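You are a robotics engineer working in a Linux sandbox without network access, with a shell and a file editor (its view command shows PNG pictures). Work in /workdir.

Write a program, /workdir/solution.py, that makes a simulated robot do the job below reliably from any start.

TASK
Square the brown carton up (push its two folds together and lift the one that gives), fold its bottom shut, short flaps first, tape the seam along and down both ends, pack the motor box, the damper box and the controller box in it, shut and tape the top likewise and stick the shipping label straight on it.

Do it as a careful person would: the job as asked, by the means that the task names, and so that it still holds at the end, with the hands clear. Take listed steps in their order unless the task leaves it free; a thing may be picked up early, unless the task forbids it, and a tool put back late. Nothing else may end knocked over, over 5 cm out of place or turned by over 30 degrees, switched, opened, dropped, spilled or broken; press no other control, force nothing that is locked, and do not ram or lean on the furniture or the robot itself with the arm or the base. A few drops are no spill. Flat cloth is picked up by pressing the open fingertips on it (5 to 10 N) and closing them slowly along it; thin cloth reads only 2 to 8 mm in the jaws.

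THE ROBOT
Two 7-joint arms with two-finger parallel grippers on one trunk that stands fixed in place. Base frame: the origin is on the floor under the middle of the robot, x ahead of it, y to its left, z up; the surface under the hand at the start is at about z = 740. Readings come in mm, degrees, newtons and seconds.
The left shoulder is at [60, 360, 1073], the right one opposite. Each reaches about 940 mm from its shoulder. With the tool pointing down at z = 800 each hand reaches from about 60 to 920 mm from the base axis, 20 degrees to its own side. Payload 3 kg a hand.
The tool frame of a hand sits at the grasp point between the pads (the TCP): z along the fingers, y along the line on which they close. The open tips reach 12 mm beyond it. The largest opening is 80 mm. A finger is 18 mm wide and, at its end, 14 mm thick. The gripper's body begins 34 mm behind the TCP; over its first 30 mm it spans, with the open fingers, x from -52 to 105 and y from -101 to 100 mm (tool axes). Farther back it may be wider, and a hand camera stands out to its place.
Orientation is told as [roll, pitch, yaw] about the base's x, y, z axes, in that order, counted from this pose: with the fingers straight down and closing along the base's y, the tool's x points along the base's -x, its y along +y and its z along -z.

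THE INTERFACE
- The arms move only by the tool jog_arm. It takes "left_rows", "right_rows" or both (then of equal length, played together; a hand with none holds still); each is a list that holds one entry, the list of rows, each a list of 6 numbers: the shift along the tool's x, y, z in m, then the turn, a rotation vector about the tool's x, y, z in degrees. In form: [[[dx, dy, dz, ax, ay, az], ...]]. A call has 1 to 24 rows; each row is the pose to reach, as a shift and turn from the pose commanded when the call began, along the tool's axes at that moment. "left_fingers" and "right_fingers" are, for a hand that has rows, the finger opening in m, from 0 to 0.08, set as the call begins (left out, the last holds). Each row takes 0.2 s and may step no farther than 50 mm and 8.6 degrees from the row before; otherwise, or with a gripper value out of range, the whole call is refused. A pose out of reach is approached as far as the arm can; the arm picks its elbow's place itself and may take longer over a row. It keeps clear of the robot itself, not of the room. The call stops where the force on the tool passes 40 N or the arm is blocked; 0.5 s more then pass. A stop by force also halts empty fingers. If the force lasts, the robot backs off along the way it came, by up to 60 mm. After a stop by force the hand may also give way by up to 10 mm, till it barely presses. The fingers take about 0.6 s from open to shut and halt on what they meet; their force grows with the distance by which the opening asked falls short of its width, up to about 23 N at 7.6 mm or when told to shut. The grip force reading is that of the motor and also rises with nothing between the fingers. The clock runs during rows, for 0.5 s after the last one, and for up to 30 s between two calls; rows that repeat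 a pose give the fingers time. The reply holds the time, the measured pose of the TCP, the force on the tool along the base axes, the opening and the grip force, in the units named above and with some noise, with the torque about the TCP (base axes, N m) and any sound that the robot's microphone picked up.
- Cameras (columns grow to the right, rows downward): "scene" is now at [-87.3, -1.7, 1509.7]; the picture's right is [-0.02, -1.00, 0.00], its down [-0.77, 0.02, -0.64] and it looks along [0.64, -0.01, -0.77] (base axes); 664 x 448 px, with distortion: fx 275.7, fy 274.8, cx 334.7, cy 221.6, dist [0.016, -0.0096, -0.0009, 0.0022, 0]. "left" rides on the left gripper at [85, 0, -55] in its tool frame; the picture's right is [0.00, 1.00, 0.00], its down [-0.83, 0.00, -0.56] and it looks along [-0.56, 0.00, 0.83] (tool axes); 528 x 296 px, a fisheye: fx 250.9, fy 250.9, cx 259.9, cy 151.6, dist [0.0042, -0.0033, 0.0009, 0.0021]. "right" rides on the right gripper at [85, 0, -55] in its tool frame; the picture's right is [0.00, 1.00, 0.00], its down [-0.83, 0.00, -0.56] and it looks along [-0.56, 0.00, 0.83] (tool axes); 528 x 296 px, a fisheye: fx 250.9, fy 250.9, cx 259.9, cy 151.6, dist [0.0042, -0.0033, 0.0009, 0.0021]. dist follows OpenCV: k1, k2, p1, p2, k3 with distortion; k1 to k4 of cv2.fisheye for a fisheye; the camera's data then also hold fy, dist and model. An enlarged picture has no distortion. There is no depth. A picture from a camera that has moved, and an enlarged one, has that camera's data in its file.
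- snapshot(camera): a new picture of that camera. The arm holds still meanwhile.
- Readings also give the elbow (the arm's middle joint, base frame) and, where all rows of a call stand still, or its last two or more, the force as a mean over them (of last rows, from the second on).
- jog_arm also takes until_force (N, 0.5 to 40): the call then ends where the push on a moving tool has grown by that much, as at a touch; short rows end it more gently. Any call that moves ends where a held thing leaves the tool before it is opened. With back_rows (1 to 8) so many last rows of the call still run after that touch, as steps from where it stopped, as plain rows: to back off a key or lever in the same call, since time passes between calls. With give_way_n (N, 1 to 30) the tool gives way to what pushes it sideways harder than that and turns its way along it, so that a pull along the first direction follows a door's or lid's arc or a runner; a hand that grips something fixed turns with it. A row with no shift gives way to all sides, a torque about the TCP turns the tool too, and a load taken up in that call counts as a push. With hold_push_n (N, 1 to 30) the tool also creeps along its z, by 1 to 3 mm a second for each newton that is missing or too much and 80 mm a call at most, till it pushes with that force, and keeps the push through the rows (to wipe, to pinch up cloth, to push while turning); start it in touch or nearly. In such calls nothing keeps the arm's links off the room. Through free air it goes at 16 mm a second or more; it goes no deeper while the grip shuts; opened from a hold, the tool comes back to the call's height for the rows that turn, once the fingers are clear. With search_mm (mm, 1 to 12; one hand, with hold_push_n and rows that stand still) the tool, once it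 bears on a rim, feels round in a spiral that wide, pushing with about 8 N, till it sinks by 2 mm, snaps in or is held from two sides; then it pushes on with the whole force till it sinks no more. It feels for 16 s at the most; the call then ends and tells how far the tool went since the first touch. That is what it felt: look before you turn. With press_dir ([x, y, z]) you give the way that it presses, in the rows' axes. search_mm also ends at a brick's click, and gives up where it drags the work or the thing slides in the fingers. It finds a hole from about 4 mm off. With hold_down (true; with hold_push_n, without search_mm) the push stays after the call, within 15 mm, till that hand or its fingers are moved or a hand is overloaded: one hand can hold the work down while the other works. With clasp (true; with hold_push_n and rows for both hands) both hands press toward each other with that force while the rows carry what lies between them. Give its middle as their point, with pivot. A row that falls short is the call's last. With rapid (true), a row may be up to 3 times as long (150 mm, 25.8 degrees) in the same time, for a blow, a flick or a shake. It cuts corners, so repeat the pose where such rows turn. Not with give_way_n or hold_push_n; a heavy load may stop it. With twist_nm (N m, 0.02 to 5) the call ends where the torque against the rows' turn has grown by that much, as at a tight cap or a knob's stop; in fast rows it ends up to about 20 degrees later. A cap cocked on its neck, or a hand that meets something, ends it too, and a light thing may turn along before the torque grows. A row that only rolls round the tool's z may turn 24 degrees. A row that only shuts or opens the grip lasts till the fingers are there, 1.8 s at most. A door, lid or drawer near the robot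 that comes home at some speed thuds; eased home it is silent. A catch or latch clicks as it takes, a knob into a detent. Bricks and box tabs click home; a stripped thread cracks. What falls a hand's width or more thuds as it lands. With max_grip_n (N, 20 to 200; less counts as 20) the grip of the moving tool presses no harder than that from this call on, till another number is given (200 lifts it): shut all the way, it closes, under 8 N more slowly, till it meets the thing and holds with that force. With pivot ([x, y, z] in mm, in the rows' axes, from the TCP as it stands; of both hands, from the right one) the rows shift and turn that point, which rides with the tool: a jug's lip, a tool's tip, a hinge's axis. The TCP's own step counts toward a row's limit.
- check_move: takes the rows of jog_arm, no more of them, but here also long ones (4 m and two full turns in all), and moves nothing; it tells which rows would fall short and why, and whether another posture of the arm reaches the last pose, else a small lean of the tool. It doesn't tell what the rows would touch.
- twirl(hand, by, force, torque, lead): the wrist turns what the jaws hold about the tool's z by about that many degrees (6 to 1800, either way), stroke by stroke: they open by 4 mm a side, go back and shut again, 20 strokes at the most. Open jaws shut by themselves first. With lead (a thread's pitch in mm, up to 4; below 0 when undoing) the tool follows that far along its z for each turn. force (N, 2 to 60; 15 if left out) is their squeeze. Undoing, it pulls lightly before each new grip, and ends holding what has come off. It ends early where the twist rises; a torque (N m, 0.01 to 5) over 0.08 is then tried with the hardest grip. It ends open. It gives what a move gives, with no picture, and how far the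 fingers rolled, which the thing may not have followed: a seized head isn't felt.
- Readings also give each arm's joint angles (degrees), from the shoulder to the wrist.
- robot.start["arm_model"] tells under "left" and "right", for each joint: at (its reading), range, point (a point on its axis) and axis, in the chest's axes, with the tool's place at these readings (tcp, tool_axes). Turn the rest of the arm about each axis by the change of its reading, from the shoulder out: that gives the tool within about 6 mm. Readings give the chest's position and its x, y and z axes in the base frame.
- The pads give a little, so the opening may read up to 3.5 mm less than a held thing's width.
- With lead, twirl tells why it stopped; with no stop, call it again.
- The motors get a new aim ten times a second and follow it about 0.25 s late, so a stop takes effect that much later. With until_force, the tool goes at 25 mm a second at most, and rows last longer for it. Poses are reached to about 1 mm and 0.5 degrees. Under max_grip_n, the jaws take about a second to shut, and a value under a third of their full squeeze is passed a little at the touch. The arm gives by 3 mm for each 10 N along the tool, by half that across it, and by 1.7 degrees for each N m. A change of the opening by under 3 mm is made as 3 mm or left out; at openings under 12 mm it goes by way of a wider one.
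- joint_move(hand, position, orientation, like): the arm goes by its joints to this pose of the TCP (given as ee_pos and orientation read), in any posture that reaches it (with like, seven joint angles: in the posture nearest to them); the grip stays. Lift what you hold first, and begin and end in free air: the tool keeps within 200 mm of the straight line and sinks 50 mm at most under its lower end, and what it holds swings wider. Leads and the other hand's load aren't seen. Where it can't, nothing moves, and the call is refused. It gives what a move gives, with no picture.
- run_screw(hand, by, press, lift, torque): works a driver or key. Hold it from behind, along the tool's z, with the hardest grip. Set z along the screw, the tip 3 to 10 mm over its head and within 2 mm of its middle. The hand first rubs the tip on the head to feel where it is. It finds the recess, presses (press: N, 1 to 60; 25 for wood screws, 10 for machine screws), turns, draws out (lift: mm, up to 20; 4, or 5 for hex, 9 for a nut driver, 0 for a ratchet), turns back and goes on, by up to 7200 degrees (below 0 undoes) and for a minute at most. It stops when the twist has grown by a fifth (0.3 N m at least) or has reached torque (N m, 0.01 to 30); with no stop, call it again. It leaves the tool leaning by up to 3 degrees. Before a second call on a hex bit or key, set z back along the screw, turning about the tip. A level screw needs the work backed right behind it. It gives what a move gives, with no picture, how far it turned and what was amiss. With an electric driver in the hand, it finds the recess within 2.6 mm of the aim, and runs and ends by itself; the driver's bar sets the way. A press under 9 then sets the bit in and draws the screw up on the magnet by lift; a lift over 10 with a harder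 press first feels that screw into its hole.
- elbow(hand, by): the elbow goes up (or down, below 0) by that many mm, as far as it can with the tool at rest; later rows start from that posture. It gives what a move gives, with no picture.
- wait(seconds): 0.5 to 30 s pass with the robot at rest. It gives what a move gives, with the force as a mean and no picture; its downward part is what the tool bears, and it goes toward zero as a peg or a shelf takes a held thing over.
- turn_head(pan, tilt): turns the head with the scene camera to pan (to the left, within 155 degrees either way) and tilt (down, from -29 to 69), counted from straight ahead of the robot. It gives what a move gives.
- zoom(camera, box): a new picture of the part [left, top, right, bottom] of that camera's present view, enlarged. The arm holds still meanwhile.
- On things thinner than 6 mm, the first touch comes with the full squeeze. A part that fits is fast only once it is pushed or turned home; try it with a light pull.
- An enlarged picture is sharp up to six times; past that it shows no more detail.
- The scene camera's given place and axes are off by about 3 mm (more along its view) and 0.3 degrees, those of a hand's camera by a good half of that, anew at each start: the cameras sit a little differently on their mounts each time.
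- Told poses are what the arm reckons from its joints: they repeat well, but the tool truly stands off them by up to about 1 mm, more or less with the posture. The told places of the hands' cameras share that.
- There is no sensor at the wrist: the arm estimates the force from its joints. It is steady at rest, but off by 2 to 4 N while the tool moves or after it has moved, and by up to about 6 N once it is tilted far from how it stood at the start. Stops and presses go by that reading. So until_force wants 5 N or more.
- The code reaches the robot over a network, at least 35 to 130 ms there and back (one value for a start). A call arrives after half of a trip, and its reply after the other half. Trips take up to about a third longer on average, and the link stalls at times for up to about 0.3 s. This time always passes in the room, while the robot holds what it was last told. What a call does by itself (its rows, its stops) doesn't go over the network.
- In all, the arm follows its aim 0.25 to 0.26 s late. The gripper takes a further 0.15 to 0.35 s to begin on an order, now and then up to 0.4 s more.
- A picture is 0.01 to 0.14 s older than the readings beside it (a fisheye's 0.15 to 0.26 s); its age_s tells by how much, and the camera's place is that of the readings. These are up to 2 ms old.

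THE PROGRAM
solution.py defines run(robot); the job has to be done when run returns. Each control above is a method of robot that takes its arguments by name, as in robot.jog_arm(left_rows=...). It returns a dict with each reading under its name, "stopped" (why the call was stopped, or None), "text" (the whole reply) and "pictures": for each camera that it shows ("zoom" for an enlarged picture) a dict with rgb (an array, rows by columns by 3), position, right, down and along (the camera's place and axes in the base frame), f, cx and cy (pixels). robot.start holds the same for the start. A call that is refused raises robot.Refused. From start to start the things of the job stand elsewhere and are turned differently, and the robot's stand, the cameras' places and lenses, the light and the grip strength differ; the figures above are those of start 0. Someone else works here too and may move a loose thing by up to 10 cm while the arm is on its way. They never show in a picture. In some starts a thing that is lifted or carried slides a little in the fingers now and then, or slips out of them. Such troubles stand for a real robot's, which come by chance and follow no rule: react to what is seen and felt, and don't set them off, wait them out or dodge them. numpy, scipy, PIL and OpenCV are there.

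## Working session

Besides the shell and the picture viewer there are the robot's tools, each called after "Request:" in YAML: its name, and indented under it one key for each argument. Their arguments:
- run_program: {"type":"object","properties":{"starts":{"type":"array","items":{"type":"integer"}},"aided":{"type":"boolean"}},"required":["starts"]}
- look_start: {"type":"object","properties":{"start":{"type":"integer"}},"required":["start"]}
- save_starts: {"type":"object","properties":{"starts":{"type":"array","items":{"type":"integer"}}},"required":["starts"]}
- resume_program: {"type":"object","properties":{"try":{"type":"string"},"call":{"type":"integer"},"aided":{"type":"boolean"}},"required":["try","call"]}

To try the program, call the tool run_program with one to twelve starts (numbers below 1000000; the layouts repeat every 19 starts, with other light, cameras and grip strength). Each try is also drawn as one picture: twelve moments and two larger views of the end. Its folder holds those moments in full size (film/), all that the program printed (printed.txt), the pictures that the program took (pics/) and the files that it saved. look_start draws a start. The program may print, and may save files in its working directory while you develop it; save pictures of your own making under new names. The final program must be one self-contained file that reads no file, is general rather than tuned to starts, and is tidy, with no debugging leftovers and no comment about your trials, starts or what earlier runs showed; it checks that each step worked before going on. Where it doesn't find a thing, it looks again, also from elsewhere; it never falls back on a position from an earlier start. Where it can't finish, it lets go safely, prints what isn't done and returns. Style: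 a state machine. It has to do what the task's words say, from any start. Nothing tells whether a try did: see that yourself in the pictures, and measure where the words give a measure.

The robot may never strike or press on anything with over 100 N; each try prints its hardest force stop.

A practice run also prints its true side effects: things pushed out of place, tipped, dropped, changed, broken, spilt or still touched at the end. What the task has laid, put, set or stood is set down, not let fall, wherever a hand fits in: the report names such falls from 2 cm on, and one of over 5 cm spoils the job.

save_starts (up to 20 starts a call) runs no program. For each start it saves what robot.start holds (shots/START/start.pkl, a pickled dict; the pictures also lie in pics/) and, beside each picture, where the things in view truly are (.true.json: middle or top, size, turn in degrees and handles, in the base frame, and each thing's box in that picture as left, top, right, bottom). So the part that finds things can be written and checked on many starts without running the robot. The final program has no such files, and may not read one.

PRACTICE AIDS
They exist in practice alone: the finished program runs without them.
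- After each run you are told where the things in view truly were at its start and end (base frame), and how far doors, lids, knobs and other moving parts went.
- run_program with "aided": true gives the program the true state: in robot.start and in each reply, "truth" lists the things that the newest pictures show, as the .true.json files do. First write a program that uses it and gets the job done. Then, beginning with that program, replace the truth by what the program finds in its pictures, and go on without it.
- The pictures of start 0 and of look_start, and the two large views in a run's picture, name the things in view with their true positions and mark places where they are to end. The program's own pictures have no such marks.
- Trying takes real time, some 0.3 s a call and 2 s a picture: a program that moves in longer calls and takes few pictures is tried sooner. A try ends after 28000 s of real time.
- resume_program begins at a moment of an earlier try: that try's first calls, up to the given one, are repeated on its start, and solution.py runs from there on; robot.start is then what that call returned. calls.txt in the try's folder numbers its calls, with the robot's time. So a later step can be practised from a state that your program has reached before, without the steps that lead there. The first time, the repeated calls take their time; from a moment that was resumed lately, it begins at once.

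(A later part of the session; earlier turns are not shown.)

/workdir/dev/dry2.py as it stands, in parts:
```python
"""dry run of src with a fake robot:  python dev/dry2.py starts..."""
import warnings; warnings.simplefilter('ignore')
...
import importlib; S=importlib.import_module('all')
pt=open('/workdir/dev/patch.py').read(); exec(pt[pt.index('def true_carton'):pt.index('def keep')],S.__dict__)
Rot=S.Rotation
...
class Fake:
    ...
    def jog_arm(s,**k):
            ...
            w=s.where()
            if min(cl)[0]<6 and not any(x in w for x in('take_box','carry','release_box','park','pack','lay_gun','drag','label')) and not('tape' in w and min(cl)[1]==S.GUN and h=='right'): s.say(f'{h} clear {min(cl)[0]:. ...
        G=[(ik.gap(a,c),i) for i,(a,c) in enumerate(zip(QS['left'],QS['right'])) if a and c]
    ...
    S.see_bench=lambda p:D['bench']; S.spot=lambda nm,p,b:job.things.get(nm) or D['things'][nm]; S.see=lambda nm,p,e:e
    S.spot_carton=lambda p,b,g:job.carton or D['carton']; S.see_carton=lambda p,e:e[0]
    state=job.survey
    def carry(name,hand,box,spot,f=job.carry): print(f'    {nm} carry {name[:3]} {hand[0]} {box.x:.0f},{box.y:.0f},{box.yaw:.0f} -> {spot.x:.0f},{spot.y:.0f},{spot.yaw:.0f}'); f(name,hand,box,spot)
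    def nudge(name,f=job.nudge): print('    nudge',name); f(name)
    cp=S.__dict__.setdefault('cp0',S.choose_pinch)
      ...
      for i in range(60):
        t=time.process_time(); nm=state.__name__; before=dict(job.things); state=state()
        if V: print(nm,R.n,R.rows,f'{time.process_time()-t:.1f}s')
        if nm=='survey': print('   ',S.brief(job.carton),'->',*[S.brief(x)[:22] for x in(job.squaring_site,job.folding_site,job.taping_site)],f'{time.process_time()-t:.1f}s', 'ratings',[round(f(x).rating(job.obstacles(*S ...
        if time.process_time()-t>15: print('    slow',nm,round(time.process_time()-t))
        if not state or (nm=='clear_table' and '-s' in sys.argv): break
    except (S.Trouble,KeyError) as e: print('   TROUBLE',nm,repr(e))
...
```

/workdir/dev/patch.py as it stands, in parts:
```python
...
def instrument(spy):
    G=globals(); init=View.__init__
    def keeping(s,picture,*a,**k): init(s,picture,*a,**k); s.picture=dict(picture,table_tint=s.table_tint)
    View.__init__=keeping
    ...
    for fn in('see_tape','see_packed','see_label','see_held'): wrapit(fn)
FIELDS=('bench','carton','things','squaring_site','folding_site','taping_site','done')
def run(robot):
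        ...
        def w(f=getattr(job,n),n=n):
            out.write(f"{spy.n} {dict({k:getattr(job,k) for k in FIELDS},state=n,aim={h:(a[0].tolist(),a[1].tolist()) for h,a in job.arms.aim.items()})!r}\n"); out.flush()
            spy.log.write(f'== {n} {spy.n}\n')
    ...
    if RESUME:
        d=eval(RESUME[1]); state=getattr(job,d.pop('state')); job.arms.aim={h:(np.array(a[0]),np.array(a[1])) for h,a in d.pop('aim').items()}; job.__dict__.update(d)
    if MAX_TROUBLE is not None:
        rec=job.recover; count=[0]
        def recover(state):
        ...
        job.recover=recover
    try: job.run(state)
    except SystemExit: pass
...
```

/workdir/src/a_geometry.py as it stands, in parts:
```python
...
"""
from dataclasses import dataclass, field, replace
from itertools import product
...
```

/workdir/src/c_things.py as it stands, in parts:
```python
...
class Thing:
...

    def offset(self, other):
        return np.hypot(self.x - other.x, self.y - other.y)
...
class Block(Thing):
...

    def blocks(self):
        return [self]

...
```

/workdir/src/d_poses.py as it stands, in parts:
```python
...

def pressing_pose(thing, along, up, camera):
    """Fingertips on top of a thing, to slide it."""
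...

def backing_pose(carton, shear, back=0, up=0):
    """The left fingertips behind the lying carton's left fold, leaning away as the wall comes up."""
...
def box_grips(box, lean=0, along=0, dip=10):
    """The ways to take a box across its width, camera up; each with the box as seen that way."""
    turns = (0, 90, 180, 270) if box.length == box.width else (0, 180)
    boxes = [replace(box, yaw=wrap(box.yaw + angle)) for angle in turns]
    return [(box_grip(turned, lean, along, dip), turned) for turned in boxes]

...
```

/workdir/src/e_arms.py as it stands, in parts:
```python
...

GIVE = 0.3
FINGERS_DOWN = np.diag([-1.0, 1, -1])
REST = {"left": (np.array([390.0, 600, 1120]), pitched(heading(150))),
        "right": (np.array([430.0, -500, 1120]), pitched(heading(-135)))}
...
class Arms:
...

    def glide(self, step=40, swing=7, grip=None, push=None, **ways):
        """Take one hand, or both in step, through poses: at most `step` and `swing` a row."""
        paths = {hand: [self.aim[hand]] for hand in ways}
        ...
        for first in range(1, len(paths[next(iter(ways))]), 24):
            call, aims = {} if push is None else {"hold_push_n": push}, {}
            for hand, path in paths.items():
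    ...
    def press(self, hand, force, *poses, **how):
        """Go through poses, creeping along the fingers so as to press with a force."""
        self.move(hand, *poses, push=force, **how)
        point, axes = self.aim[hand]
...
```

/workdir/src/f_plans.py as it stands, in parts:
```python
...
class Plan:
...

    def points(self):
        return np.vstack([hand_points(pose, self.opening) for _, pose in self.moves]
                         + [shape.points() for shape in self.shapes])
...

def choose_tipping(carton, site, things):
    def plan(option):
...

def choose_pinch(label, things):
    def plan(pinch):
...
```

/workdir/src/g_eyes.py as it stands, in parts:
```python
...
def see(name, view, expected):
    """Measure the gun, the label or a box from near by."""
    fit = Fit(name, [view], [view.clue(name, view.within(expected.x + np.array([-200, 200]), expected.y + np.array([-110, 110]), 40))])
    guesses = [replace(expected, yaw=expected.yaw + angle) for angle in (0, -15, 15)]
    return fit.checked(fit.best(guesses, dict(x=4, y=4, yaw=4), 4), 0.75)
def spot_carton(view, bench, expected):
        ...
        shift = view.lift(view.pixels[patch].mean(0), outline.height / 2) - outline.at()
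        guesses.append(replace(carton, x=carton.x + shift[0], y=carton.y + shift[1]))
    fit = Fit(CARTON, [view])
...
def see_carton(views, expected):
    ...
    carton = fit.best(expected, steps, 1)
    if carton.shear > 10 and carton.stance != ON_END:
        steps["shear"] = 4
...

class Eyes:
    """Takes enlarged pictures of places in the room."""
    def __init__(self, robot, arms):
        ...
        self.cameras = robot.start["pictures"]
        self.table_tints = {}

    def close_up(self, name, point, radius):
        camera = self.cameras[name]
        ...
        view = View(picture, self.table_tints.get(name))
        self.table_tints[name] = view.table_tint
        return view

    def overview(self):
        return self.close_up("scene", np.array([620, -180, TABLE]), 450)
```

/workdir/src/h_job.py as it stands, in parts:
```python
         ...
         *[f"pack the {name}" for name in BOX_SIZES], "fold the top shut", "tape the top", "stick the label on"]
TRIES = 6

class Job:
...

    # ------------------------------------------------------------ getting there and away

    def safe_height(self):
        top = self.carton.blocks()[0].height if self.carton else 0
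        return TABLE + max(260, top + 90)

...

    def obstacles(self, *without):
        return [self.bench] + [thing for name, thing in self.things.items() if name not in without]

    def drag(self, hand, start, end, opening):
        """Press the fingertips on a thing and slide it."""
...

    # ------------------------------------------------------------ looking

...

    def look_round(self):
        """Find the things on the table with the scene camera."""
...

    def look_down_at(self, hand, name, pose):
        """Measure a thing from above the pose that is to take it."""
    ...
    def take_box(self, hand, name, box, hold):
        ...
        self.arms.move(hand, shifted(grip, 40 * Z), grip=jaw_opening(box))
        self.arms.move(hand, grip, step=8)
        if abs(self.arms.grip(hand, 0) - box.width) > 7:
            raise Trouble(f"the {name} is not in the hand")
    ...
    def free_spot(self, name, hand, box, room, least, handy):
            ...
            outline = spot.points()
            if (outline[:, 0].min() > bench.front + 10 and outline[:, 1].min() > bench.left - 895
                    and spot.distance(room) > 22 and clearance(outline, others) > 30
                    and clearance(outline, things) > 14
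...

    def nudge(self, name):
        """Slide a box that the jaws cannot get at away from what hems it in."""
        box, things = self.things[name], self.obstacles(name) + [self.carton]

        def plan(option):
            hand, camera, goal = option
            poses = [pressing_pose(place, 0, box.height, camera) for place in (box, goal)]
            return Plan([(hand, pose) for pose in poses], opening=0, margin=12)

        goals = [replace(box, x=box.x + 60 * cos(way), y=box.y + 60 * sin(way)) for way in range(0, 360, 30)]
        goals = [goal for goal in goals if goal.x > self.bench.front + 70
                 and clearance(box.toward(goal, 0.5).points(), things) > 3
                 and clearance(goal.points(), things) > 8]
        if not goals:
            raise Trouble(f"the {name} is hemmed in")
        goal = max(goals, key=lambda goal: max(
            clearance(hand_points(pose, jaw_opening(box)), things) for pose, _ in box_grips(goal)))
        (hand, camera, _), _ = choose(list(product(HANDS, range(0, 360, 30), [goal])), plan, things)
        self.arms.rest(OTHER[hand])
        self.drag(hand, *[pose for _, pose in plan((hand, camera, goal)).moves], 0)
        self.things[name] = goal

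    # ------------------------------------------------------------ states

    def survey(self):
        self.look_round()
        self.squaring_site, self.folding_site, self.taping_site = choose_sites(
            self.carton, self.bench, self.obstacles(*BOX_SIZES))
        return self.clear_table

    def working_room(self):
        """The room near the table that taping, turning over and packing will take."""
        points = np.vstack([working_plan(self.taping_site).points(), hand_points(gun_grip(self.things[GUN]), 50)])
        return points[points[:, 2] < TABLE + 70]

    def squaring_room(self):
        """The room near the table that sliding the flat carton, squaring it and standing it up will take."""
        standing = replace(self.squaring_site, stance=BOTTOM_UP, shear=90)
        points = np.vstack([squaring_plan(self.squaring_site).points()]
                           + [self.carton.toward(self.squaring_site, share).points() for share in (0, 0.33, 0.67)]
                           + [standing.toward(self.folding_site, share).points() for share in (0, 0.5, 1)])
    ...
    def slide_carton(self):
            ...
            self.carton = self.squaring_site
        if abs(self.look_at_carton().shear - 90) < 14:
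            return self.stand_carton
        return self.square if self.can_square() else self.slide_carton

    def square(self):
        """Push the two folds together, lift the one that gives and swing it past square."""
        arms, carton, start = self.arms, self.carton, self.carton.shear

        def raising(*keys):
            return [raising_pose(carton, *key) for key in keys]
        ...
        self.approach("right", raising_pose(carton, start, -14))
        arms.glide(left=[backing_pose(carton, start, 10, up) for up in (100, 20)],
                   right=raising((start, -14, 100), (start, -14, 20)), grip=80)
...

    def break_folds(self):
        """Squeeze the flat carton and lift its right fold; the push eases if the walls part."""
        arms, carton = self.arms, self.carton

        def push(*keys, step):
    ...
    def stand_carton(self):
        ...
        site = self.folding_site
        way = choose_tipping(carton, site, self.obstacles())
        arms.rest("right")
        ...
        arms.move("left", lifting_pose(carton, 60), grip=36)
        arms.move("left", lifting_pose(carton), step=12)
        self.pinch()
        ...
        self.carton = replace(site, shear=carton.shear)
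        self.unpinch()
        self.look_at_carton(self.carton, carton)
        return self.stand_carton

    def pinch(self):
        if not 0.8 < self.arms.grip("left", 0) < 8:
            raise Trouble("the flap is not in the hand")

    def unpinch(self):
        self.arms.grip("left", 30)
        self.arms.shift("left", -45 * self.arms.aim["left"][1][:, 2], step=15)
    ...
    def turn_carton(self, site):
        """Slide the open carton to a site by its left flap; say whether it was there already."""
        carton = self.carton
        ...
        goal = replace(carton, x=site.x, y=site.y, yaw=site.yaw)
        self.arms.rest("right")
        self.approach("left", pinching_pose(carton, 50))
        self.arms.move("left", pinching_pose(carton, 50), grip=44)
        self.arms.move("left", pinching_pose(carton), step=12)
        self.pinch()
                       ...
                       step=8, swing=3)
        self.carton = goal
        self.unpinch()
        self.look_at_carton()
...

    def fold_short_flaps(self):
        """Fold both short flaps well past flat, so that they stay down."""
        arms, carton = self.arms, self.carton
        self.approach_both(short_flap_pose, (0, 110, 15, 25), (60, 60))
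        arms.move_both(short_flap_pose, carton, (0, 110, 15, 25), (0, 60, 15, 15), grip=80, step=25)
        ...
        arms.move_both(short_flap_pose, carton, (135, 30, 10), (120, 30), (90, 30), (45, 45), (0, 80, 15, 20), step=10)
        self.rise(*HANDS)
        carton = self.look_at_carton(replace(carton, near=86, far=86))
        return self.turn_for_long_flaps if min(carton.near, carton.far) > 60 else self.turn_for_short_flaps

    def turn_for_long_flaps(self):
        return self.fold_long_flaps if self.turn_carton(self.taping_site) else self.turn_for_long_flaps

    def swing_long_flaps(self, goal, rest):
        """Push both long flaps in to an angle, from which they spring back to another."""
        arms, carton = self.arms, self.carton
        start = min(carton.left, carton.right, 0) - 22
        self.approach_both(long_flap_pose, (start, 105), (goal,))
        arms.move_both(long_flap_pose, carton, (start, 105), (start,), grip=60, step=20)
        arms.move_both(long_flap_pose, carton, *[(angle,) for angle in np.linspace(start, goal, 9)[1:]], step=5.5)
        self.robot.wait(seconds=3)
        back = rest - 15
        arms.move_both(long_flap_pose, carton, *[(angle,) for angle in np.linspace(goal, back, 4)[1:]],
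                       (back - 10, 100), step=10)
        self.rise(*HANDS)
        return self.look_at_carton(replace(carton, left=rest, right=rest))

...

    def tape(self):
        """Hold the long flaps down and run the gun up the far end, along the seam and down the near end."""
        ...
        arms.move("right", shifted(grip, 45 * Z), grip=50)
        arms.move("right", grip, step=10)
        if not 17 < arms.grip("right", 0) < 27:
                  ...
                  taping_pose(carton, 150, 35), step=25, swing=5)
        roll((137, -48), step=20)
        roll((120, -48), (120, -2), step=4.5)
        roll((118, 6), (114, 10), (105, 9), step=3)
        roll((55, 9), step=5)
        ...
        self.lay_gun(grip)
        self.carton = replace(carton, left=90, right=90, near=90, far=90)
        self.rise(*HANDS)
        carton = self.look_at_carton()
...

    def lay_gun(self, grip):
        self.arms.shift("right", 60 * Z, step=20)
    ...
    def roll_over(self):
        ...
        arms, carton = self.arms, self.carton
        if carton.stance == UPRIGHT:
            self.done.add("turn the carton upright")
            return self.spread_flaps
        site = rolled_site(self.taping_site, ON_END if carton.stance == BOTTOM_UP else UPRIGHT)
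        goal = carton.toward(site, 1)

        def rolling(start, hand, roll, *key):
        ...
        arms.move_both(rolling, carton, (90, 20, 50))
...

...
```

```bash
cd /workdir; cp -r src tmp/src_076; python - <<'E'
def sub(p,a,b):
    s=open(p).read(); assert s.count(a)==1,(p,a,s.count(a)); open(p,'w').write(s.replace(a,b))
def cut(p,a,b,new):
    s=open(p).read(); i=s.index(a); j=s.index(b,i) if b else len(s); open(p,'w').write(s[:i]+new+s[j:])
sub('src/a_geometry.py','from dataclasses','from collections import Counter\nfrom dataclasses')
sub('src/c_things.py','''    def offset(self, other):''','''    def moved(self, shift):
        return replace(self, x=self.x + shift[0], y=self.y + shift[1])

    def offset(self, other):''')
sub('src/c_things.py','''    def points(self):
        shares =''','''    def quarter_turns(self):
        """The same block, told with its axes in each of the four directions."""
        sizes = [(self.length, self.width), (self.width, self.length)] * 2
        return [replace(self, yaw=wrap(self.yaw + 90 * turns), length=length, width=width)
                for turns, (length, width) in enumerate(sizes)]

    def points(self):
        shares =''')
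cut('src/d_poses.py','def pressing_pose','def backing_pose','''def pressing_pose(carton, along, camera, up=0):
    """Shut fingertips on the flat carton, to slide it."""
    return placed(carton.at(along, -25, 10.5 + along / 100 + up), pitched(heading(carton.yaw + camera)), (0, 0, 12))


def raking_pose(box, lean, gap=0, back=0):
    """Fingertips behind a box, to push it along its e; the hand leans over it."""
    return placed(box.at(-box.length / 2 - gap, 0, box.height), pitched(-box.e, -lean), (-9, 0, back - 6))


''')
sub('src/d_poses.py','''    turns = (0, 90, 180, 270) if box.length == box.width else (0, 180)
    boxes = [replace(box, yaw=wrap(box.yaw + angle)) for angle in turns]
    return [(box_grip(turned, lean, along, dip), turned) for turned in boxes]''','''    return [(box_grip(turned, lean, along, dip), turned) for turned in box.quarter_turns() if turned.width == box.width]''')
sub('src/e_arms.py','''    def glide(self, step=40, swing=7, grip=None, push=None, **ways):
        """Take one hand, or both in step, through poses: at most `step` and `swing` a row."""''','''    def glide(self, step=40, swing=7, grip=None, mode=(), **ways):
        """Take one hand, or both in step, through poses: at most `step` and `swing` a row."""''')
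sub('src/e_arms.py','''{} if push is None else {"hold_push_n": push}, {}''','''dict(mode), {}''')
sub('src/e_arms.py','''push=force,''','''mode={"hold_push_n": force},''')
sub('src/e_arms.py','''GIVE = 0.3
''','''GIVE = 0.3
WARY = {"until_force": 14}
''')
sub('src/f_plans.py','''def choose_tipping(''','''def choose_pressing(hand, way, things, spots):
    """Where along the flat carton a hand best presses to slide it, and how it is turned; and a rating."""
    def plan(option):
        return Plan([(hand, pressing_pose(carton, *option)) for carton in way], opening=0, margin=20)

    return choose(list(product(spots, range(0, 360, 30))), plan, things, lambda option: 0.1 * abs(option[0] - spots[0]))


def choose_tipping(''')
sub('src/f_plans.py','''def choose_pinch(''','''def choose_raking(box, bench, things):
    """The shortest push after which the jaws get at a box: the hand, its lean, the box before and after."""
    def jaw_room(goal):
        grips = [pose for pose, _ in box_grips(replace(box, x=goal.x, y=goal.y))]
        return max(clearance(hand_points(pose, jaw_opening(box)), things) for pose in grips)

    pushes = [(start, start.moved(way * start.e)) for way in range(30, 160, 15) for start in box.quarter_turns()]
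    pushes = [(start, goal) for start, goal in pushes if bench.holds(goal)
              and all(clearance(start.toward(goal, share).points(), things) > 8 * share for share in (0.3, 0.6, 1))]
    for start, goal in sorted(pushes, key=lambda push: -min(12, jaw_room(push[1]))):
        def plan(option):
            hand, lean = option
            poses = raking_pose(start, lean, 6, 60), raking_pose(start, lean, 6), raking_pose(goal, lean)
            return Plan([(hand, pose) for pose in poses], opening=raking_opening(start), margin=10)

        option, rating = choose(list(product(HANDS, (0, 12, 24))), plan, things, lambda option: 0.1 * option[1])
        if rating > 15:
            return *option, start, goal
    raise Trouble("a box is hemmed in")


def raking_opening(box):
    return box.width - 40


def choose_pinch(''')
sub('src/c_things.py','''    def blocks(self):
        slope =''','''    def holds(self, box):
        x, y, _ = box.points().T
        return x.min() > self.front + 10 and y.min() > self.left - 895 and y.max() < self.left

    def blocks(self):
        slope =''')
sub('src/g_eyes.py','''        guesses.append(replace(carton, x=carton.x + shift[0], y=carton.y + shift[1]))''','''        guesses.append(carton.moved(shift))''')
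sub('src/g_eyes.py','''    fit = Fit(name, [view], [view.clue(name, view.within(expected.x + np.array([-200, 200]), expected.y + np.array([-110, 110]), 40))])
''','''    near = view.within((expected.x - 200, expected.x + 200), (expected.y - 110, expected.y + 110), 40)
    fit = Fit(name, [view], [view.clue(name, near)])
''')
sub('src/g_eyes.py','''    if carton.shear > 10 and carton.stance != ON_END:''','''    if carton.shear > 2 and carton.stance != ON_END:''')
sub('src/g_eyes.py','''class Eyes:''','''def see_tape(views, carton):
    """The least share of tape on the stretches of the seam, and the shares on the far and the near end."""
    def share(view, along, up):
        patch = view.cover([carton.spread(grid(along, (-14, 14), carton.rim + np.array(up)))]) > 0
        return float(view.tinted(TAPE)[patch].mean()) if patch.any() else 0

    end = LONG / 2 + CARD
    seam = min(max(share(view, (along, along + 40), (2,)) for view in views) for along in range(-100, 100, 40))
    return seam, share(views[0], (end,), (-8, -30)), share(views[1], (-end,), (-8, -30))


def see_packed(name, view, carton):
    """How much of a box's colour shows in the carton's mouth, in square mm."""
    mouth = view.cover(carton.part(0, 0, LONG, SHORT, 0, carton.rim).solids()) > 0
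    return float(opened(view.tinted(name) & mouth, 3).sum() / view.scale(carton.at(up=50)) ** 2)


class Eyes:''')
sub('src/g_eyes.py','''        self.table_tints = {}
''','''        self.table_tints = {}
        self.scene_error = np.zeros(3)
''')
sub('src/g_eyes.py','''        self.table_tints[name] = view.table_tint
''','''        self.table_tints[name] = view.table_tint
        if name == "scene":
            view.origin -= self.scene_error
''')
J='src/h_job.py'
cut(J,'TRIES = 6','    # ------------------------------------------------------------ getting there','''TRIES = 8


class Job:
    """The state machine. Each state is a method that ends with a look at the work; what is seen picks the next."""

    def __init__(self, robot):
        self.robot = robot
        self.arms = Arms(robot)
        self.eyes = Eyes(robot, self.arms)
        self.bench = None
        self.carton = Carton(0, 0, -95, LYING, 2)
        self.outcome = None
        self.things, self.views = {}, []
        self.squaring_site = self.folding_site = self.taping_site = None
        self.put_back = None
        self.done = set()

    def run(self, state):
        visits = Counter()
        while state and visits[state, len(self.done)] < TRIES:
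            visits[state, len(self.done)] += 1
            try:
                state()
                state = self.next_state()
            except (Trouble, self.robot.Refused) as trouble:
                print(f"{state.__name__}: {trouble}")
                if isinstance(trouble, Slip):
                    self.put_back = None
                self.let_go()
                state = self.survey
        self.let_go()
        missing = [step for step in STEPS if step not in self.done]
        print("Not done: " + ", ".join(missing) if missing else "All done.")

    def next_state(self):
        carton = self.carton
        if "tape the top" in self.done:
            return None if "stick the label on" in self.done else self.stick_label
        if self.boxes_in(self.needed_room()):
            return self.clear_table
        if carton.stance == LYING:
            if abs(carton.shear - 90) < 14:
                self.done.add("square the carton")
                return self.stand_carton
            return self.square if self.can_square() else self.slide_carton
        if carton.stance == UPRIGHT:
            self.done.add("turn the carton upright")
            if self.loose_boxes():
                return self.spread_flaps if max(carton.left, carton.right) > -28 else self.pack
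        elif "tape the bottom" in self.done:
            return self.roll_over
        if min(carton.near, carton.far) < 60:
            if min(carton.left, carton.right) < -22:
                return self.raise_flaps
            return self.fold_short_flaps if self.stands_at(self.folding_site) else self.turn_for_short_flaps
        if min(carton.left, carton.right) < 32:
            return self.fold_long_flaps if self.stands_at(self.taping_site) else self.turn_for_long_flaps
        self.done.add("fold the top shut" if carton.stance == UPRIGHT else "fold the bottom shut")
        return self.tape

    def stands_at(self, site):
        return self.carton.offset(site) < 18 and abs(self.carton.yaw - site.yaw) < 5

    def can_square(self):
        things = self.obstacles(*BOX_SIZES)
        return squaring_plan(self.carton).rating(things) > min(20, squaring_plan(self.squaring_site).rating(things) - 8)

    def loose_boxes(self):
        return [name for name in BOX_SIZES if f"pack the {name}" not in self.done]

    def boxes_in(self, room):
        return [name for name in self.loose_boxes() if self.things[name].distance(room) < 12]

    def needed_room(self):
        return self.squaring_room() if self.carton.stance == LYING else self.working_room()

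    def working_room(self):
        """The room near the table that taping, turning over and packing will take."""
        points = np.vstack([working_plan(self.taping_site).points(), hand_points(gun_grip(self.things[GUN]), 50)])
        return points[points[:, 2] < TABLE + 70]

    def squaring_room(self):
        """The room near the table that sliding the flat carton, squaring it and standing it up will take."""
        carton = self.carton
        site = carton if carton.shear > 20 or self.can_square() else self.squaring_site
        standing = replace(site, stance=BOTTOM_UP, shear=90)
        points = [standing.toward(self.folding_site, share).points() for share in (0, 0.5, 1)]
        points += [carton.toward(site, share).points() for share in (0, 0.33, 0.67)]
        if "square the carton" in self.done or abs(carton.shear - 90) < 14:
            points += [hand_points(lifting_pose(carton, back)) for back in (0, 50)]
        else:
            points.append(squaring_plan(site).points())
        points = np.vstack(points)
        return points[points[:, 2] < TABLE + 70]

    def obstacles(self, *without):
        return [self.bench] + [thing for name, thing in self.things.items() if name not in without]

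''')
sub(J,'''        top = self.carton.blocks()[0].height if self.carton else 0
''','''        top = max(carton.blocks()[0].height for carton in self.shapes())
''')
cut(J,'''    def obstacles(self, *without):
        return [self.bench] + [thing for name, thing in self.things.items() if name not in without]

    def drag(''','    # ------------------------------------------------------------ looking','')
cut(J,'    def look_round(self):','    def look_down_at','''    def overviews(self):
        """Views of the table: the scene camera's and, as long as more are wanted, the hands'."""
        self.arms.rest(*HANDS)
        yield self.eyes.overview()
        for hand, ahead, across in (("left", 200, 180), ("right", 250, 600), ("right", 200, 300)):
            point = np.array([self.bench.front + ahead, self.bench.left - across, TABLE])
            self.view(hand, point, 520, [SIDE[hand] * side for side in (100, 130, 160)])
            picture = self.eyes.close_up(hand, point, 420)
            self.arms.rest(hand)
            yield picture

    def look_round(self):
        """Find the carton and the loose things, wherever they are."""
        wanted = [CARTON, GUN, LABEL] + self.loose_boxes()
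        for picture in self.overviews():
            self.bench = self.bench or see_bench(picture)
            for name in list(wanted):
                try:
                    if name == CARTON:
                        self.carton, self.outcome = spot_carton(picture, self.bench, self.shapes()), None
                    else:
                        self.things[name] = spot(name, picture, self.bench)
                    wanted.remove(name)
                except Lost:
                    pass
            if not wanted:
                return
        raise Lost("not to be found: " + ", ".join(wanted))

    def shapes(self):
        """What the carton may be like: as the work in hand is to leave it, or as it was last seen."""
        shapes = [self.outcome, self.carton] if self.outcome else [self.carton]
        if self.carton.stance == LYING and self.carton != self.squaring_site:
            shapes += [replace(self.carton, shear=shear) for shear in (2, 25, 45, 65, 88) if shear != self.carton.shear]
        return shapes

    def look_at_carton(self):
        """Measure the carton with both hand cameras."""
        outline = self.shapes()[0].blocks()[0]
        middle = outline.at(up=outline.height / 2)
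        for hand in self.innermost_first(middle):
            self.view(hand, middle, 440, [SIDE[hand] * side for side in (100, 115, 130, 145, 85)])
        self.views = [self.eyes.close_up(hand, middle, 240) for hand in HANDS]
        self.carton, self.outcome = see_carton(self.views, self.shapes()), None

''')
sub(J," and self.carton != self.squaring_site:",":")
sub(J,'''        top = max(carton.blocks()[0].height for carton in self.shapes())
''','''        top = max(carton.blocks()[0].height for carton in self.shapes()[:2])
''')
sub(J,"        self.arms.move(hand, grip, step=8)\n        if abs(self.arms.grip","        self.arms.move(hand, grip, step=8, mode=WARY)\n        if abs(self.arms.grip")
sub(J,'''            if (outline[:, 0].min() > bench.front + 10 and outline[:, 1].min() > bench.left - 895
                    and spot.distance(room) > 22''','''            if (bench.holds(spot) and spot.distance(room) > 22''')
cut(J,'    def nudge(self, name):','    def square(self):','''    def nudge(self, name):
        """Push a box that the jaws cannot get at away from what hems it in."""
        arms, things = self.arms, self.obstacles(name) + [self.carton]
        hand, lean, start, goal = choose_raking(self.things[name], self.bench, things)
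        arms.rest(OTHER[hand])
        error = self.look_down_at(hand, name, raking_pose(start, lean)).at() - start.at()
        start, goal = start.moved(error), goal.moved(error)
        arms.move(hand, raking_pose(start, lean, 6, 60), grip=raking_opening(start))
        arms.move(hand, raking_pose(start, lean, 6), step=8, mode=WARY)
        arms.move(hand, raking_pose(goal, lean), step=6, mode=WARY)
        self.things[name] = replace(self.things[name], x=goal.x, y=goal.y)
        arms.move(hand, raking_pose(goal, lean, 5), raking_pose(goal, lean, 5, 40), step=10)
        self.rise(hand)

    # ------------------------------------------------------------ states

    def survey(self):
        """Find everything anew. The first time, true the scene camera by the hands' and share out the table."""
        self.look_round()
        rough = self.carton
        self.look_at_carton()
        if self.taping_site is None:
            self.eyes.scene_error += np.clip(rough.at(SHORT / 2) - self.carton.at(SHORT / 2), -20, 20)
            carton, self.bench = self.carton, None
            self.look_round()
            self.carton = carton
            self.squaring_site, self.folding_site, self.taping_site = choose_sites(
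                carton, self.bench, self.obstacles(*BOX_SIZES))

    def clear_table(self):
        room = self.needed_room()
        self.park(self.boxes_in(room), room)

    def slide_carton(self):
        """Bring the flat carton to where both hands can get at its folds; one hand only if the other cannot reach."""
        arms, carton, site, things = self.arms, self.carton, self.squaring_site, self.obstacles()
        way = [carton.toward(site, share) for share in (0, 0.33, 0.67, 1)]
        holds = {hand: choose_pressing(hand, way, things, spots)
                 for hand, spots in (("left", (-75, -45, -15)), ("right", (215, 185)))}
        if min(rating for _, rating in holds.values()) < 8:
            way = [carton.moved(share * (site.at(SHORT / 2) - carton.at(SHORT / 2))) for share in (0, 0.4, 0.8)]
            holds = {"right": choose_pressing("right", way, things, (75, 120))}
            arms.rest("left")

        def pressing(*keys):
            return {hand: [pressing_pose(place, *hold, up) for place, up in keys] for hand, (hold, _) in holds.items()}

        for hand in self.innermost_first(carton.at(SHORT / 2)):
            if hand in holds:
                self.approach(hand, *pressing((carton, 0))[hand])
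        arms.glide(**pressing((carton, 80), (carton, 12)), grip=0)
        arms.glide(**pressing((carton, -5)), step=4)
        self.outcome = way[-1]
        arms.glide(**pressing(*[(place, -5) for place in way[1:]]), step=10, swing=2.5)
        arms.glide(**pressing((way[-1], 15)), step=6)
        self.rise(*holds)
        self.look_at_carton()

''')
cut(J,'''        arms.glide(left=[backing_pose(carton, start, 10, up)''','    def break_folds','''        arms.glide(left=[backing_pose(carton, start, 10, up) for up in (100, 25)],
                   right=raising((start, -14, 100), (start, -14, 25)), grip=80)
        arms.glide(left=[backing_pose(carton, start, 10)], right=raising((start, -14)), step=5, mode=WARY)
        arms.move("left", backing_pose(carton, start), step=5)
        if start < 8:
            self.break_folds()
        else:
            arms.move("right", *raising((start, -14, -4), (start, 2, -4)), step=5)
        keys = [(shear, 120 / shear) for shear in (20, 32, 45, 60, 70, 76) if shear > (start if start > 8 else 40)]
        if keys:
            arms.glide(left=[backing_pose(carton, shear) for shear, _ in keys], right=raising(*keys), step=7)
        arms.press("right", 22, *[arms.aim["right"]] * 20)
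        self.outcome = replace(carton, shear=85)
        arms.move("left", *[backing_pose(carton, *key) for key in ((90, 12, 20), (90, 60, 110), (45, 190, 260))])
        for force, shears in ((22, (max(start, 76), 84, 92, 100)), (10, (100, 105, 110, 115, 120, 125))):
            poses = raising(*[(shear,) for shear in shears])
            arms.press("right", force, *[shifted(pose, arms.aim["right"][0] - poses[0][0]) for pose in poses], step=7)
        arms.move("right", *raising((135,)), step=4)
        self.robot.wait(seconds=8)
        arms.move("right", *raising((120, 0, 4), (105, 0, 6), (90, -3, 8), (80, -8, 25)), step=8)
        self.rise("right")
        self.look_at_carton()

''')
cut(J,'''        arms, carton = self.arms, self.carton
        if carton.stance != LYING:''','''        way = choose_tipping''','''        arms, carton, site = self.arms, self.carton, self.folding_site
''')
cut(J,'''        arms.move("left", lifting_pose(carton), step=12)''','    def pinch(','''        arms.move("left", lifting_pose(carton), step=12, mode=WARY)
        self.pinch()
        self.outcome = replace(site, shear=carton.shear)
        arms.move("left", *way[:-1], step=18, swing=5)
        arms.move("left", way[-1], step=4)
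        self.unpinch()
        self.look_at_carton()

''')
cut(J,'''        """Slide the open carton to a site by''','''        self.arms.rest("right")''','''        """Slide the open carton to a site by its left flap."""
        carton = self.carton
        self.outcome = goal = carton.toward(site, 1)
''')
sub(J,'''pinching_pose(carton), step=12)''','''pinching_pose(carton), step=12, mode=WARY)''')
cut(J,'''        self.carton = goal
        self.unpinch()''','    def fold_short_flaps','''        self.unpinch()
        self.look_at_carton()

    def turn_for_short_flaps(self):
        self.turn_carton(self.folding_site)

    def turn_for_long_flaps(self):
        self.turn_carton(self.taping_site)

''')
sub(J,'''        self.approach_both(short_flap_pose,''','''        self.outcome = replace(carton, near=86, far=86)
        self.approach_both(short_flap_pose,''')
cut(J,'''        carton = self.look_at_carton(replace(carton, near=86''','    def swing_long_flaps','''        self.look_at_carton()

''')
sub(J,'''        self.approach_both(long_flap_pose,''','''        self.outcome = replace(carton, left=rest, right=rest)
        self.approach_both(long_flap_pose,''')
cut(J,'''        return self.look_at_carton(replace(carton, left=rest''','    def tape(','''        self.look_at_carton()

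    def fold_long_flaps(self):
        self.swing_long_flaps(86, 50)

    def raise_flaps(self):
        self.swing_long_flaps(13, -8)

''')
sub(J,'''arms.move("right", grip, step=10)''','''arms.move("right", grip, step=10, mode=WARY)''')
sub(J,'''        roll((137, -48), step=20)
''','''        roll((137, -48), step=20)
        self.outcome = replace(carton, left=90, right=90, near=90, far=90)
''')
cut(J,'''        self.carton = replace(carton, left=90, right=90, near=90, far=90)
        self.rise''','    def lay_gun','''        self.rise(*HANDS)
        self.look_at_carton()
        self.check_tape()
        self.done.add("tape the top" if carton.stance == UPRIGHT else "tape the bottom")

    def check_tape(self):
        """The flaps should lie flat, and the tape run along the seam and down both ends."""
        carton = self.carton
        self.arms.rest("left")
        self.view("right", carton.at(40, 0, carton.rim), 400, [carton.yaw - side for side in (45, 55, 35)])
        views = [self.eyes.close_up("right", carton.at(up=carton.rim), 170)]
        self.arms.rest("right")
        views.append(self.eyes.close_up("scene", carton.at(up=carton.rim), 170))
        see_tape(views, carton)
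        if min(carton.left, carton.right) < 80:
            raise Trouble("the tape does not hold")

''')
cut(J,'''        if carton.stance == UPRIGHT:
            self.done.add("turn the carton upright")
            return self.spread_flaps''','''        site = rolled_site''','')
sub(J,'''        goal = carton.toward(site, 1)

        def rolling''','''        goal, flaps = carton.toward(site, 1), 90 if site.stance == ON_END else 0

        def rolling''')
sub(J,'''        arms.move_both(rolling, carton, (0, 0, -4), step=4)
''','''        arms.move_both(rolling, carton, (0, 0, -4), step=4)
        self.outcome = replace(site, left=flaps, right=flaps, near=flaps, far=flaps)
''')
cut(J,'''        flaps = 90 if site.stance == ON_END else 0
        self.carton''','    def spread_flaps','''        self.rise(*HANDS)
        self.look_at_carton()

''')
sub(J,'''        if max(carton.left, carton.right) < -28:
            return self.pack
''','''        self.outcome = replace(carton, left=-39, right=-39)
''')
sub(J,'''        self.look_at_carton(replace(carton, left=-39, right=-39))
        return self.spread_flaps
''','''        self.look_at_carton()
''')
sub(J,'''        name = next((name for name in BOX_SIZES if f"pack the {name}" not in self.done), None)
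        if name is None:
            return self.raise_flaps
''','''        name = self.loose_boxes()[0]
''')
sub(J,'''            self.park([name], self.working_room())
            return self.pack
''','''            return self.park([name], self.working_room())
''')
cut(J,'''        del self.things[name]
''','    def stick_label','''        see_packed(name, self.eyes.close_up("right", carton.at(up=50), 130), carton)
        del self.things[name]
        self.done.add(f"pack the {name}")
        self.rise("right")
        self.look_at_carton()

''')
sub(J,'''        self.done.add("stick the label on")
        return None
''','''        self.done.add("stick the label on")
''')
# dev patch
P='dev/patch.py'
sub(P,"FIELDS=('bench','carton',","FIELDS=('bench','carton','outcome',")
sub(P,"state=n,aim=","state=n,err=job.eyes.scene_error.tolist(),aim=")
sub(P,"job.__dict__.update(d)","job.eyes.scene_error=np.array(d.pop('err')); job.__dict__.update(d)")
cut(P,"        rec=job.recover","    try: job.run","""        lg=job.let_go; count=[0]
        def let_go():
            count[0]+=1
            if count[0]>MAX_TROUBLE: print('too much trouble',spy.n); raise SystemExit
            return lg()
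        job.let_go=let_go
""")
sub(P,"def keeping(s,picture,*a,**k): init(s,picture,*a,**k); s.picture=dict(picture,table_tint=s.table_tint)","def keeping(s,picture,*a,**k): init(s,picture,*a,**k); s.picture=dict(picture,table_tint=s.table_tint,position=s.origin)")
D='dev/dry2.py'
sub(D,"S.spot_carton=lambda p,b,g:job.carton or D['carton']","S.see_tape=S.see_packed=lambda *a:None; S.spot_carton=lambda p,b,g:g[0] if g[0].x else D['carton']")
sub(D,"state=state()","state(); state=job.next_state()")
sub(D,"(nm=='clear_table' and '-s' in sys.argv)","(nm=='square' and '-s' in sys.argv)")
sub(D,"'drag','label'","'nudge','label'")
sub(D,"def nudge(name,f=job.nudge): print('    nudge',name); f(name)","def nudge(name,f=job.nudge): b=job.things[name]; f(name); print('    nudge',name,(job.things[name].at()-b.at()).round())")
sub(D,"        if time.process_time()-t>15","        if nm=='slide_carton': print('    slide',S.brief(job.carton))\n        if time.process_time()-t>15")
E
grep -n "return self\.[a-z_]*$" src/h_job.py; time bash dev/dryall.sh; cat tmp/d.txt
```

```text
47:            return self.clear_table
51:                return self.stand_carton
58:            return self.roll_over
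61:                return self.raise_flaps
66:        return self.tape
== 0
    clear_table carry mot r 436,66,-10 -> 727,-348,180
    clear_table carry dam r 429,164,29 -> 757,-528,0
    slide C(502.0 -20.0 -75.0 lying 2 0 0 0 0)
    Pinch(pitch=45, side=1, slew=0)
    stick_label:1705 gap ((32, 'AB', 'H1H2'), 4)
    stick_label:1706 gap ((33, 'AB', 'H1H2'), 0)
== 1
    clear_table carry mot r 488,56,5 -> 381,240,0
    clear_table carry dam r 441,167,35 -> 501,-555,90
    slide C(481.0 -60.0 -75.0 lying 2 0 0 0 0)
    tape:1592 right clear 1 bench
    fold_short_flaps:1533 right clear 5 bench
    tape:1581 right clear 0 bench
    tape:1583 right clear 4 bench
    Pinch(pitch=45, side=1, slew=0)
    stick_label:1705 gap ((36, 'AB', 'H1H2'), 4)
    stick_label:1706 gap ((36, 'AB', 'H1H2'), 0)
    stick_label:1707 gap ((36, 'AB', 'H1H2'), 0)
    stick_label:1708 gap ((36, 'AB', 'H1H2'), 0)
== 2
    slow survey 16
    clear_table carry mot r 395,-21,-89 -> 358,38,-90
    clear_table carry dam r 545,-29,-150 -> 643,-37,-90
    square:1443 approach:1210 JM gap (-21, 'WA', 'FW') [([ 428.,  -64., 1012.]), ([ 643.,  -37., 1012.])]
    Pinch(pitch=45, side=1, slew=0)
    stick_label:1705 gap ((25, 'AB', 'H1H2'), 4)
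    stick_label:1706 gap ((25, 'AB', 'H1H2'), 0)
    stick_label:1707 gap ((34, 'AB', 'H1H2'), 0)
== 3
    clear_table carry con r 579,-68,-105 -> 511,-606,-90
    slide C(601.2 -260.0 -95.0 lying 2 0 0 0 0)
    Pinch(pitch=45, side=1, slew=0)
    stick_label:1706 gap ((23, 'AB', 'H1H2'), 0)
    stick_label:1707 gap ((31, 'AB', 'H1H2'), 0)
== 4
    clear_table carry mot r 558,91,-10 -> 428,166,0
    clear_table carry con l 571,240,25 -> 593,241,45
    slide C(548.0 -60.0 -85.0 lying 2 0 0 0 0)
    tape:1598 view:1254 right JM margin (7.551859715941537, [16, 40, -1, 38, 6, 108, -132], 0) [ 718.4 -146.1 1210.4]
    Pinch(pitch=45, side=1, slew=0)
    stick_label:1705 gap ((34, 'AB', 'H1H2'), 4)
    stick_label:1706 gap ((32, 'AB', 'H1H2'), 1)
== 5
    clear_table carry mot r 487,-45,40 -> 683,119,45
    clear_table carry dam r 477,50,-48 -> 458,-571,-45
    slide C(487.7 -180.0 -85.0 lying 2 0 0 0 0)
    Pinch(pitch=45, side=1, slew=0)
    stick_label:1705 gap ((35, 'AB', 'H1H2'), 4)
    stick_label:1706 gap ((36, 'AB', 'H1H2'), 1)
    stick_label:1708 gap ((39, 'AB', 'H1H2'), 0)
== 6
   TROUBLE survey Trouble('the left arm cannot reach there')
== 7
    clear_table carry mot r 551,136,15 -> 540,235,-45
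    clear_table carry con r 435,158,15 -> 495,-485,90
    slide C(455.1 -20.0 -75.0 lying 2 0 0 0 0)
    roll_over:1634 left clear 5 shipping label
    Pinch(pitch=45, side=1, slew=0)
    stick_label:1705 gap ((28, 'AB', 'H1H2'), 4)
    stick_label:1706 gap ((29, 'AB', 'H1H2'), 1)
    stick_label:1707 gap ((33, 'FW', 'UE'), 0)
    stick_label:1708 gap ((30, 'FW', 'EF'), 0)
== 8
    slide C(681.7 -221.4 -107.0 lying 2 0 0 0 0)
    slide_carton:1428 left margin 8 row 4/4 [39, 76, 0, 38, 0, 65, -98] sw 0
    slide_carton:1429 left margin 5 row 3/3 [39, 80, 0, 34, 0, 66, -98] sw 0
    slide C(645.3 -220.0 -85.0 lying 2 0 0 0 0)
    clear_table carry mot r 545,-4,-5 -> 540,43,0
   TROUBLE tape Trouble('the right arm cannot reach there')
== 9
    clear_table carry mot r 505,66,148 -> 800,-472,180
    clear_table carry dam r 451,221,-70 -> 500,-397,0
   TROUBLE clear_table Trouble('a box is hemmed in')
== 10
    clear_table carry mot r 476,1,-15 -> 572,153,-45
    clear_table carry dam r 389,153,78 -> 482,-522,135
    slide C(436.8 -120.0 -75.0 lying 2 0 0 0 0)
    Pinch(pitch=45, side=1, slew=0)
    stick_label:1706 gap ((34, 'AB', 'H1H2'), 0)
== 11
    clear_table carry con r 573,-67,-25 -> 602,39,180
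    square:1443 approach:1210 JM gap (-105, 'FW', 'FW') [([ 598., -145., 1012.]), ([ 602.,   39., 1012.])]
    nudge damper box [-23.  19.   0.]
    Pinch(pitch=45, side=1, slew=0)
    stick_label:1705 gap ((30, 'AB', 'H1H2'), 4)
    stick_label:1706 gap ((29, 'AB', 'H1H2'), 0)
    stick_label:1707 gap ((30, 'AB', 'H1H2'), 0)
    stick_label:1708 gap ((32, 'AB', 'H1H2'), 0)
== 12
    clear_table carry mot l 385,-161,10 -> 370,-21,0
   TROUBLE clear_table Trouble('a box is hemmed in')
== 13
    nudge controller box [-42.  15.   0.]
    clear_table carry con r 571,24,-110 -> 616,49,180
    slide C(647.7 -275.8 -137.0 lying 2 0 0 0 0)
    slide C(633.3 -282.1 -137.0 lying 2 0 0 0 0)
    slide C(630.4 -283.3 -137.0 lying 2 0 0 0 0)
    slide C(629.8 -283.6 -137.0 lying 2 0 0 0 0)
    slide C(629.7 -283.6 -137.0 lying 2 0 0 0 0)
    slide C(629.7 -283.6 -137.0 lying 2 0 0 0 0)
    slide C(629.7 -283.6 -137.0 lying 2 0 0 0 0)
    slide C(629.7 -283.6 -137.0 lying 2 0 0 0 0)
    slide C(629.7 -283.6 -137.0 lying 2 0 0 0 0)
    slide C(629.7 -283.6 -137.0 lying 2 0 0 0 0)
    slide C(629.7 -283.6 -137.0 lying 2 0 0 0 0)
    slide C(629.7 -283.6 -137.0 lying 2 0 0 0 0)
    slide C(629.7 -283.6 -137.0 lying 2 0 0 0 0)
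    slide C(629.7 -283.6 -137.0 lying 2 0 0 0 0)
    slide C(629.7 -283.6 -137.0 lying 2 0 0 0 0)
    slide C(629.7 -283.6 -137.0 lying 2 0 0 0 0)
    slide C(629.7 -283.6 -137.0 lying 2 0 0 0 0)
    slide C(629.7 -283.6 -137.0 lying 2 0 0 0 0)
    slide C(629.7 -283.6 -137.0 lying 2 0 0 0 0)
    slide C(629.7 -283.6 -137.0 lying 2 0 0 0 0)
    slide C(629.7 -283.6 -137.0 lying 2 0 0 0 0)
    slide C(629.7 -283.6 -137.0 lying 2 0 0 0 0)
    slide C(629.7 -283.6 -137.0 lying 2 0 0 0 0)
    slide C(629.7 -283.6 -137.0 lying 2 0 0 0 0)
    slide C(629.7 -283.6 -137.0 lying 2 0 0 0 0)
    slide C(629.7 -283.6 -137.0 lying 2 0 0 0 0)
    slide C(629.7 -283.6 -137.0 lying 2 0 0 0 0)
    slide C(629.7 -283.6 -137.0 lying 2 0 0 0 0)
    slide C(629.7 -283.6 -137.0 lying 2 0 0 0 0)
    slide C(629.7 -283.6 -137.0 lying 2 0 0 0 0)
    slide C(629.7 -283.6 -137.0 lying 2 0 0 0 0)
    slide C(629.7 -283.6 -137.0 lying 2 0 0 0 0)
    slide C(629.7 -283.6 -137.0 lying 2 0 0 0 0)
    slide C(629.7 -283.6 -137.0 lying 2 0 0 0 0)
    slide C(629.7 -283.6 -137.0 lying 2 0 0 0 0)
    slide C(629.7 -283.6 -137.0 lying 2 0 0 0 0)
    slide C(629.7 -283.6 -137.0 lying 2 0 0 0 0)
    slide C(629.7 -283.6 -137.0 lying 2 0 0 0 0)
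    slide C(629.7 -283.6 -137.0 lying 2 0 0 0 0)
    slide C(629.7 -283.6 -137.0 lying 2 0 0 0 0)
    slide C(629.7 -283.6 -137.0 lying 2 0 0 0 0)
    slide C(629.7 -283.6 -137.0 lying 2 0 0 0 0)
    slide C(629.7 -283.6 -137.0 lying 2 0 0 0 0)
    slide C(629.7 -283.6 -137.0 lying 2 0 0 0 0)
    slide C(629.7 -283.6 -137.0 lying 2 0 0 0 0)
    slide C(629.7 -283.6 -137.0 lying 2 0 0 0 0)
    slide C(629.7 -283.6 -137.0 lying 2 0 0 0 0)
    slide C(629.7 -283.6 -137.0 lying 2 0 0 0 0)
    slide C(629.7 -283.6 -137.0 lying 2 0 0 0 0)
    slide C(629.7 -283.6 -137.0 lying 2 0 0 0 0)
    slide C(629.7 -283.6 -137.0 lying 2 0 0 0 0)
    slide C(629.7 -283.6 -137.0 lying 2 0 0 0 0)
    slide C(629.7 -283.6 -137.0 lying 2 0 0 0 0)
    slide C(629.7 -283.6 -137.0 lying 2 0 0 0 0)
    slide C(629.7 -283.6 -137.0 lying 2 0 0 0 0)
    slide C(629.7 -283.6 -137.0 lying 2 0 0 0 0)
    slide C(629.7 -283.6 -137.0 lying 2 0 0 0 0)
== 14
    clear_table carry mot r 570,-35,-132 -> 810,-365,-90
    clear_table carry dam r 613,76,-85 -> 645,100,-45
    nudge controller box [-25. -16.   0.]
    clear_table carry con r 693,-91,122 -> 525,-665,90
    slide C(604.7 -180.0 -85.0 lying 2 0 0 0 0)
   TROUBLE tape Trouble('the right arm cannot reach there')
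== 15
    clear_table carry mot r 507,-22,170 -> 508,-463,180
    nudge controller box [-30.  -1.   0.]
    clear_table carry con r 583,60,-88 -> 643,77,180
    slide C(578.1 -140.0 -85.0 lying 2 0 0 0 0)
    Pinch(pitch=45, side=1, slew=0)
    stick_label:1705 gap ((30, 'AB', 'H1H2'), 4)
    stick_label:1706 gap ((30, 'AB', 'H1H2'), 0)
== 16
    clear_table carry mot r 479,96,52 -> 431,214,-90
    clear_table carry con r 581,79,135 -> 611,124,135
    slide C(510.6 -100.0 -75.0 lying 2 0 0 0 0)
    Pinch(pitch=45, side=1, slew=0)
    stick_label:1705 gap ((29, 'AB', 'H1H2'), 4)
    stick_label:1706 gap ((34, 'AB', 'H1H2'), 1)
    stick_label:1707 gap ((36, 'AB', 'H1H2'), 0)
== 17
    slow survey 16
    clear_table carry mot r 641,-124,135 -> 510,90,135
    clear_table carry con r 463,-68,-105 -> 405,-30,180
    slide C(470.5 -240.0 -95.0 lying 2 0 0 0 0)
    stand_carton:1490 left clear 1 bench
    stand_carton:1491 left clear 5 bench
    Pinch(pitch=45, side=1, slew=0)
    stick_label:1705 gap ((33, 'AB', 'H1H2'), 4)
    stick_label:1706 gap ((32, 'AB', 'H1H2'), 1)
    stick_label:1707 gap ((38, 'AB', 'H1H2'), 0)
== 18
    slow survey 17
    clear_table carry mot r 328,94,-40 -> 456,246,-45
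    clear_table carry dam r 358,198,55 -> 621,-549,90
    clear_table carry con r 473,131,48 -> 411,-444,135
    slow clear_table 24
    slide C(421.0 0.0 -75.0 lying 2 0 0 0 0)
    square:1458 left margin 3 row 5/5 [7, -50, 0, 171, 11, 56, -74] sw 0
    clear_table carry con r 411,-444,135 -> 321,6,90
    tape:1592 right margin 7 row 2/13 [-24, -14, 7, 167, 56, 107, -29] sw -2
    tape:1592 right clear 1 bench
    tape:1581 right clear 4 bench
    Pinch(pitch=45, side=1, slew=0)
    stick_label:1705 gap ((36, 'AB', 'H1H2'), 4)
    stick_label:1706 gap ((36, 'AB', 'H1H2'), 1)
    stick_label:1707 gap ((36, 'AB', 'H1H2'), 0)
    stick_label:1708 gap ((32, 'AB', 'H1H2'), 0)
real	3m26.502s
user	6m23.024s
sys	0m0.753s
```

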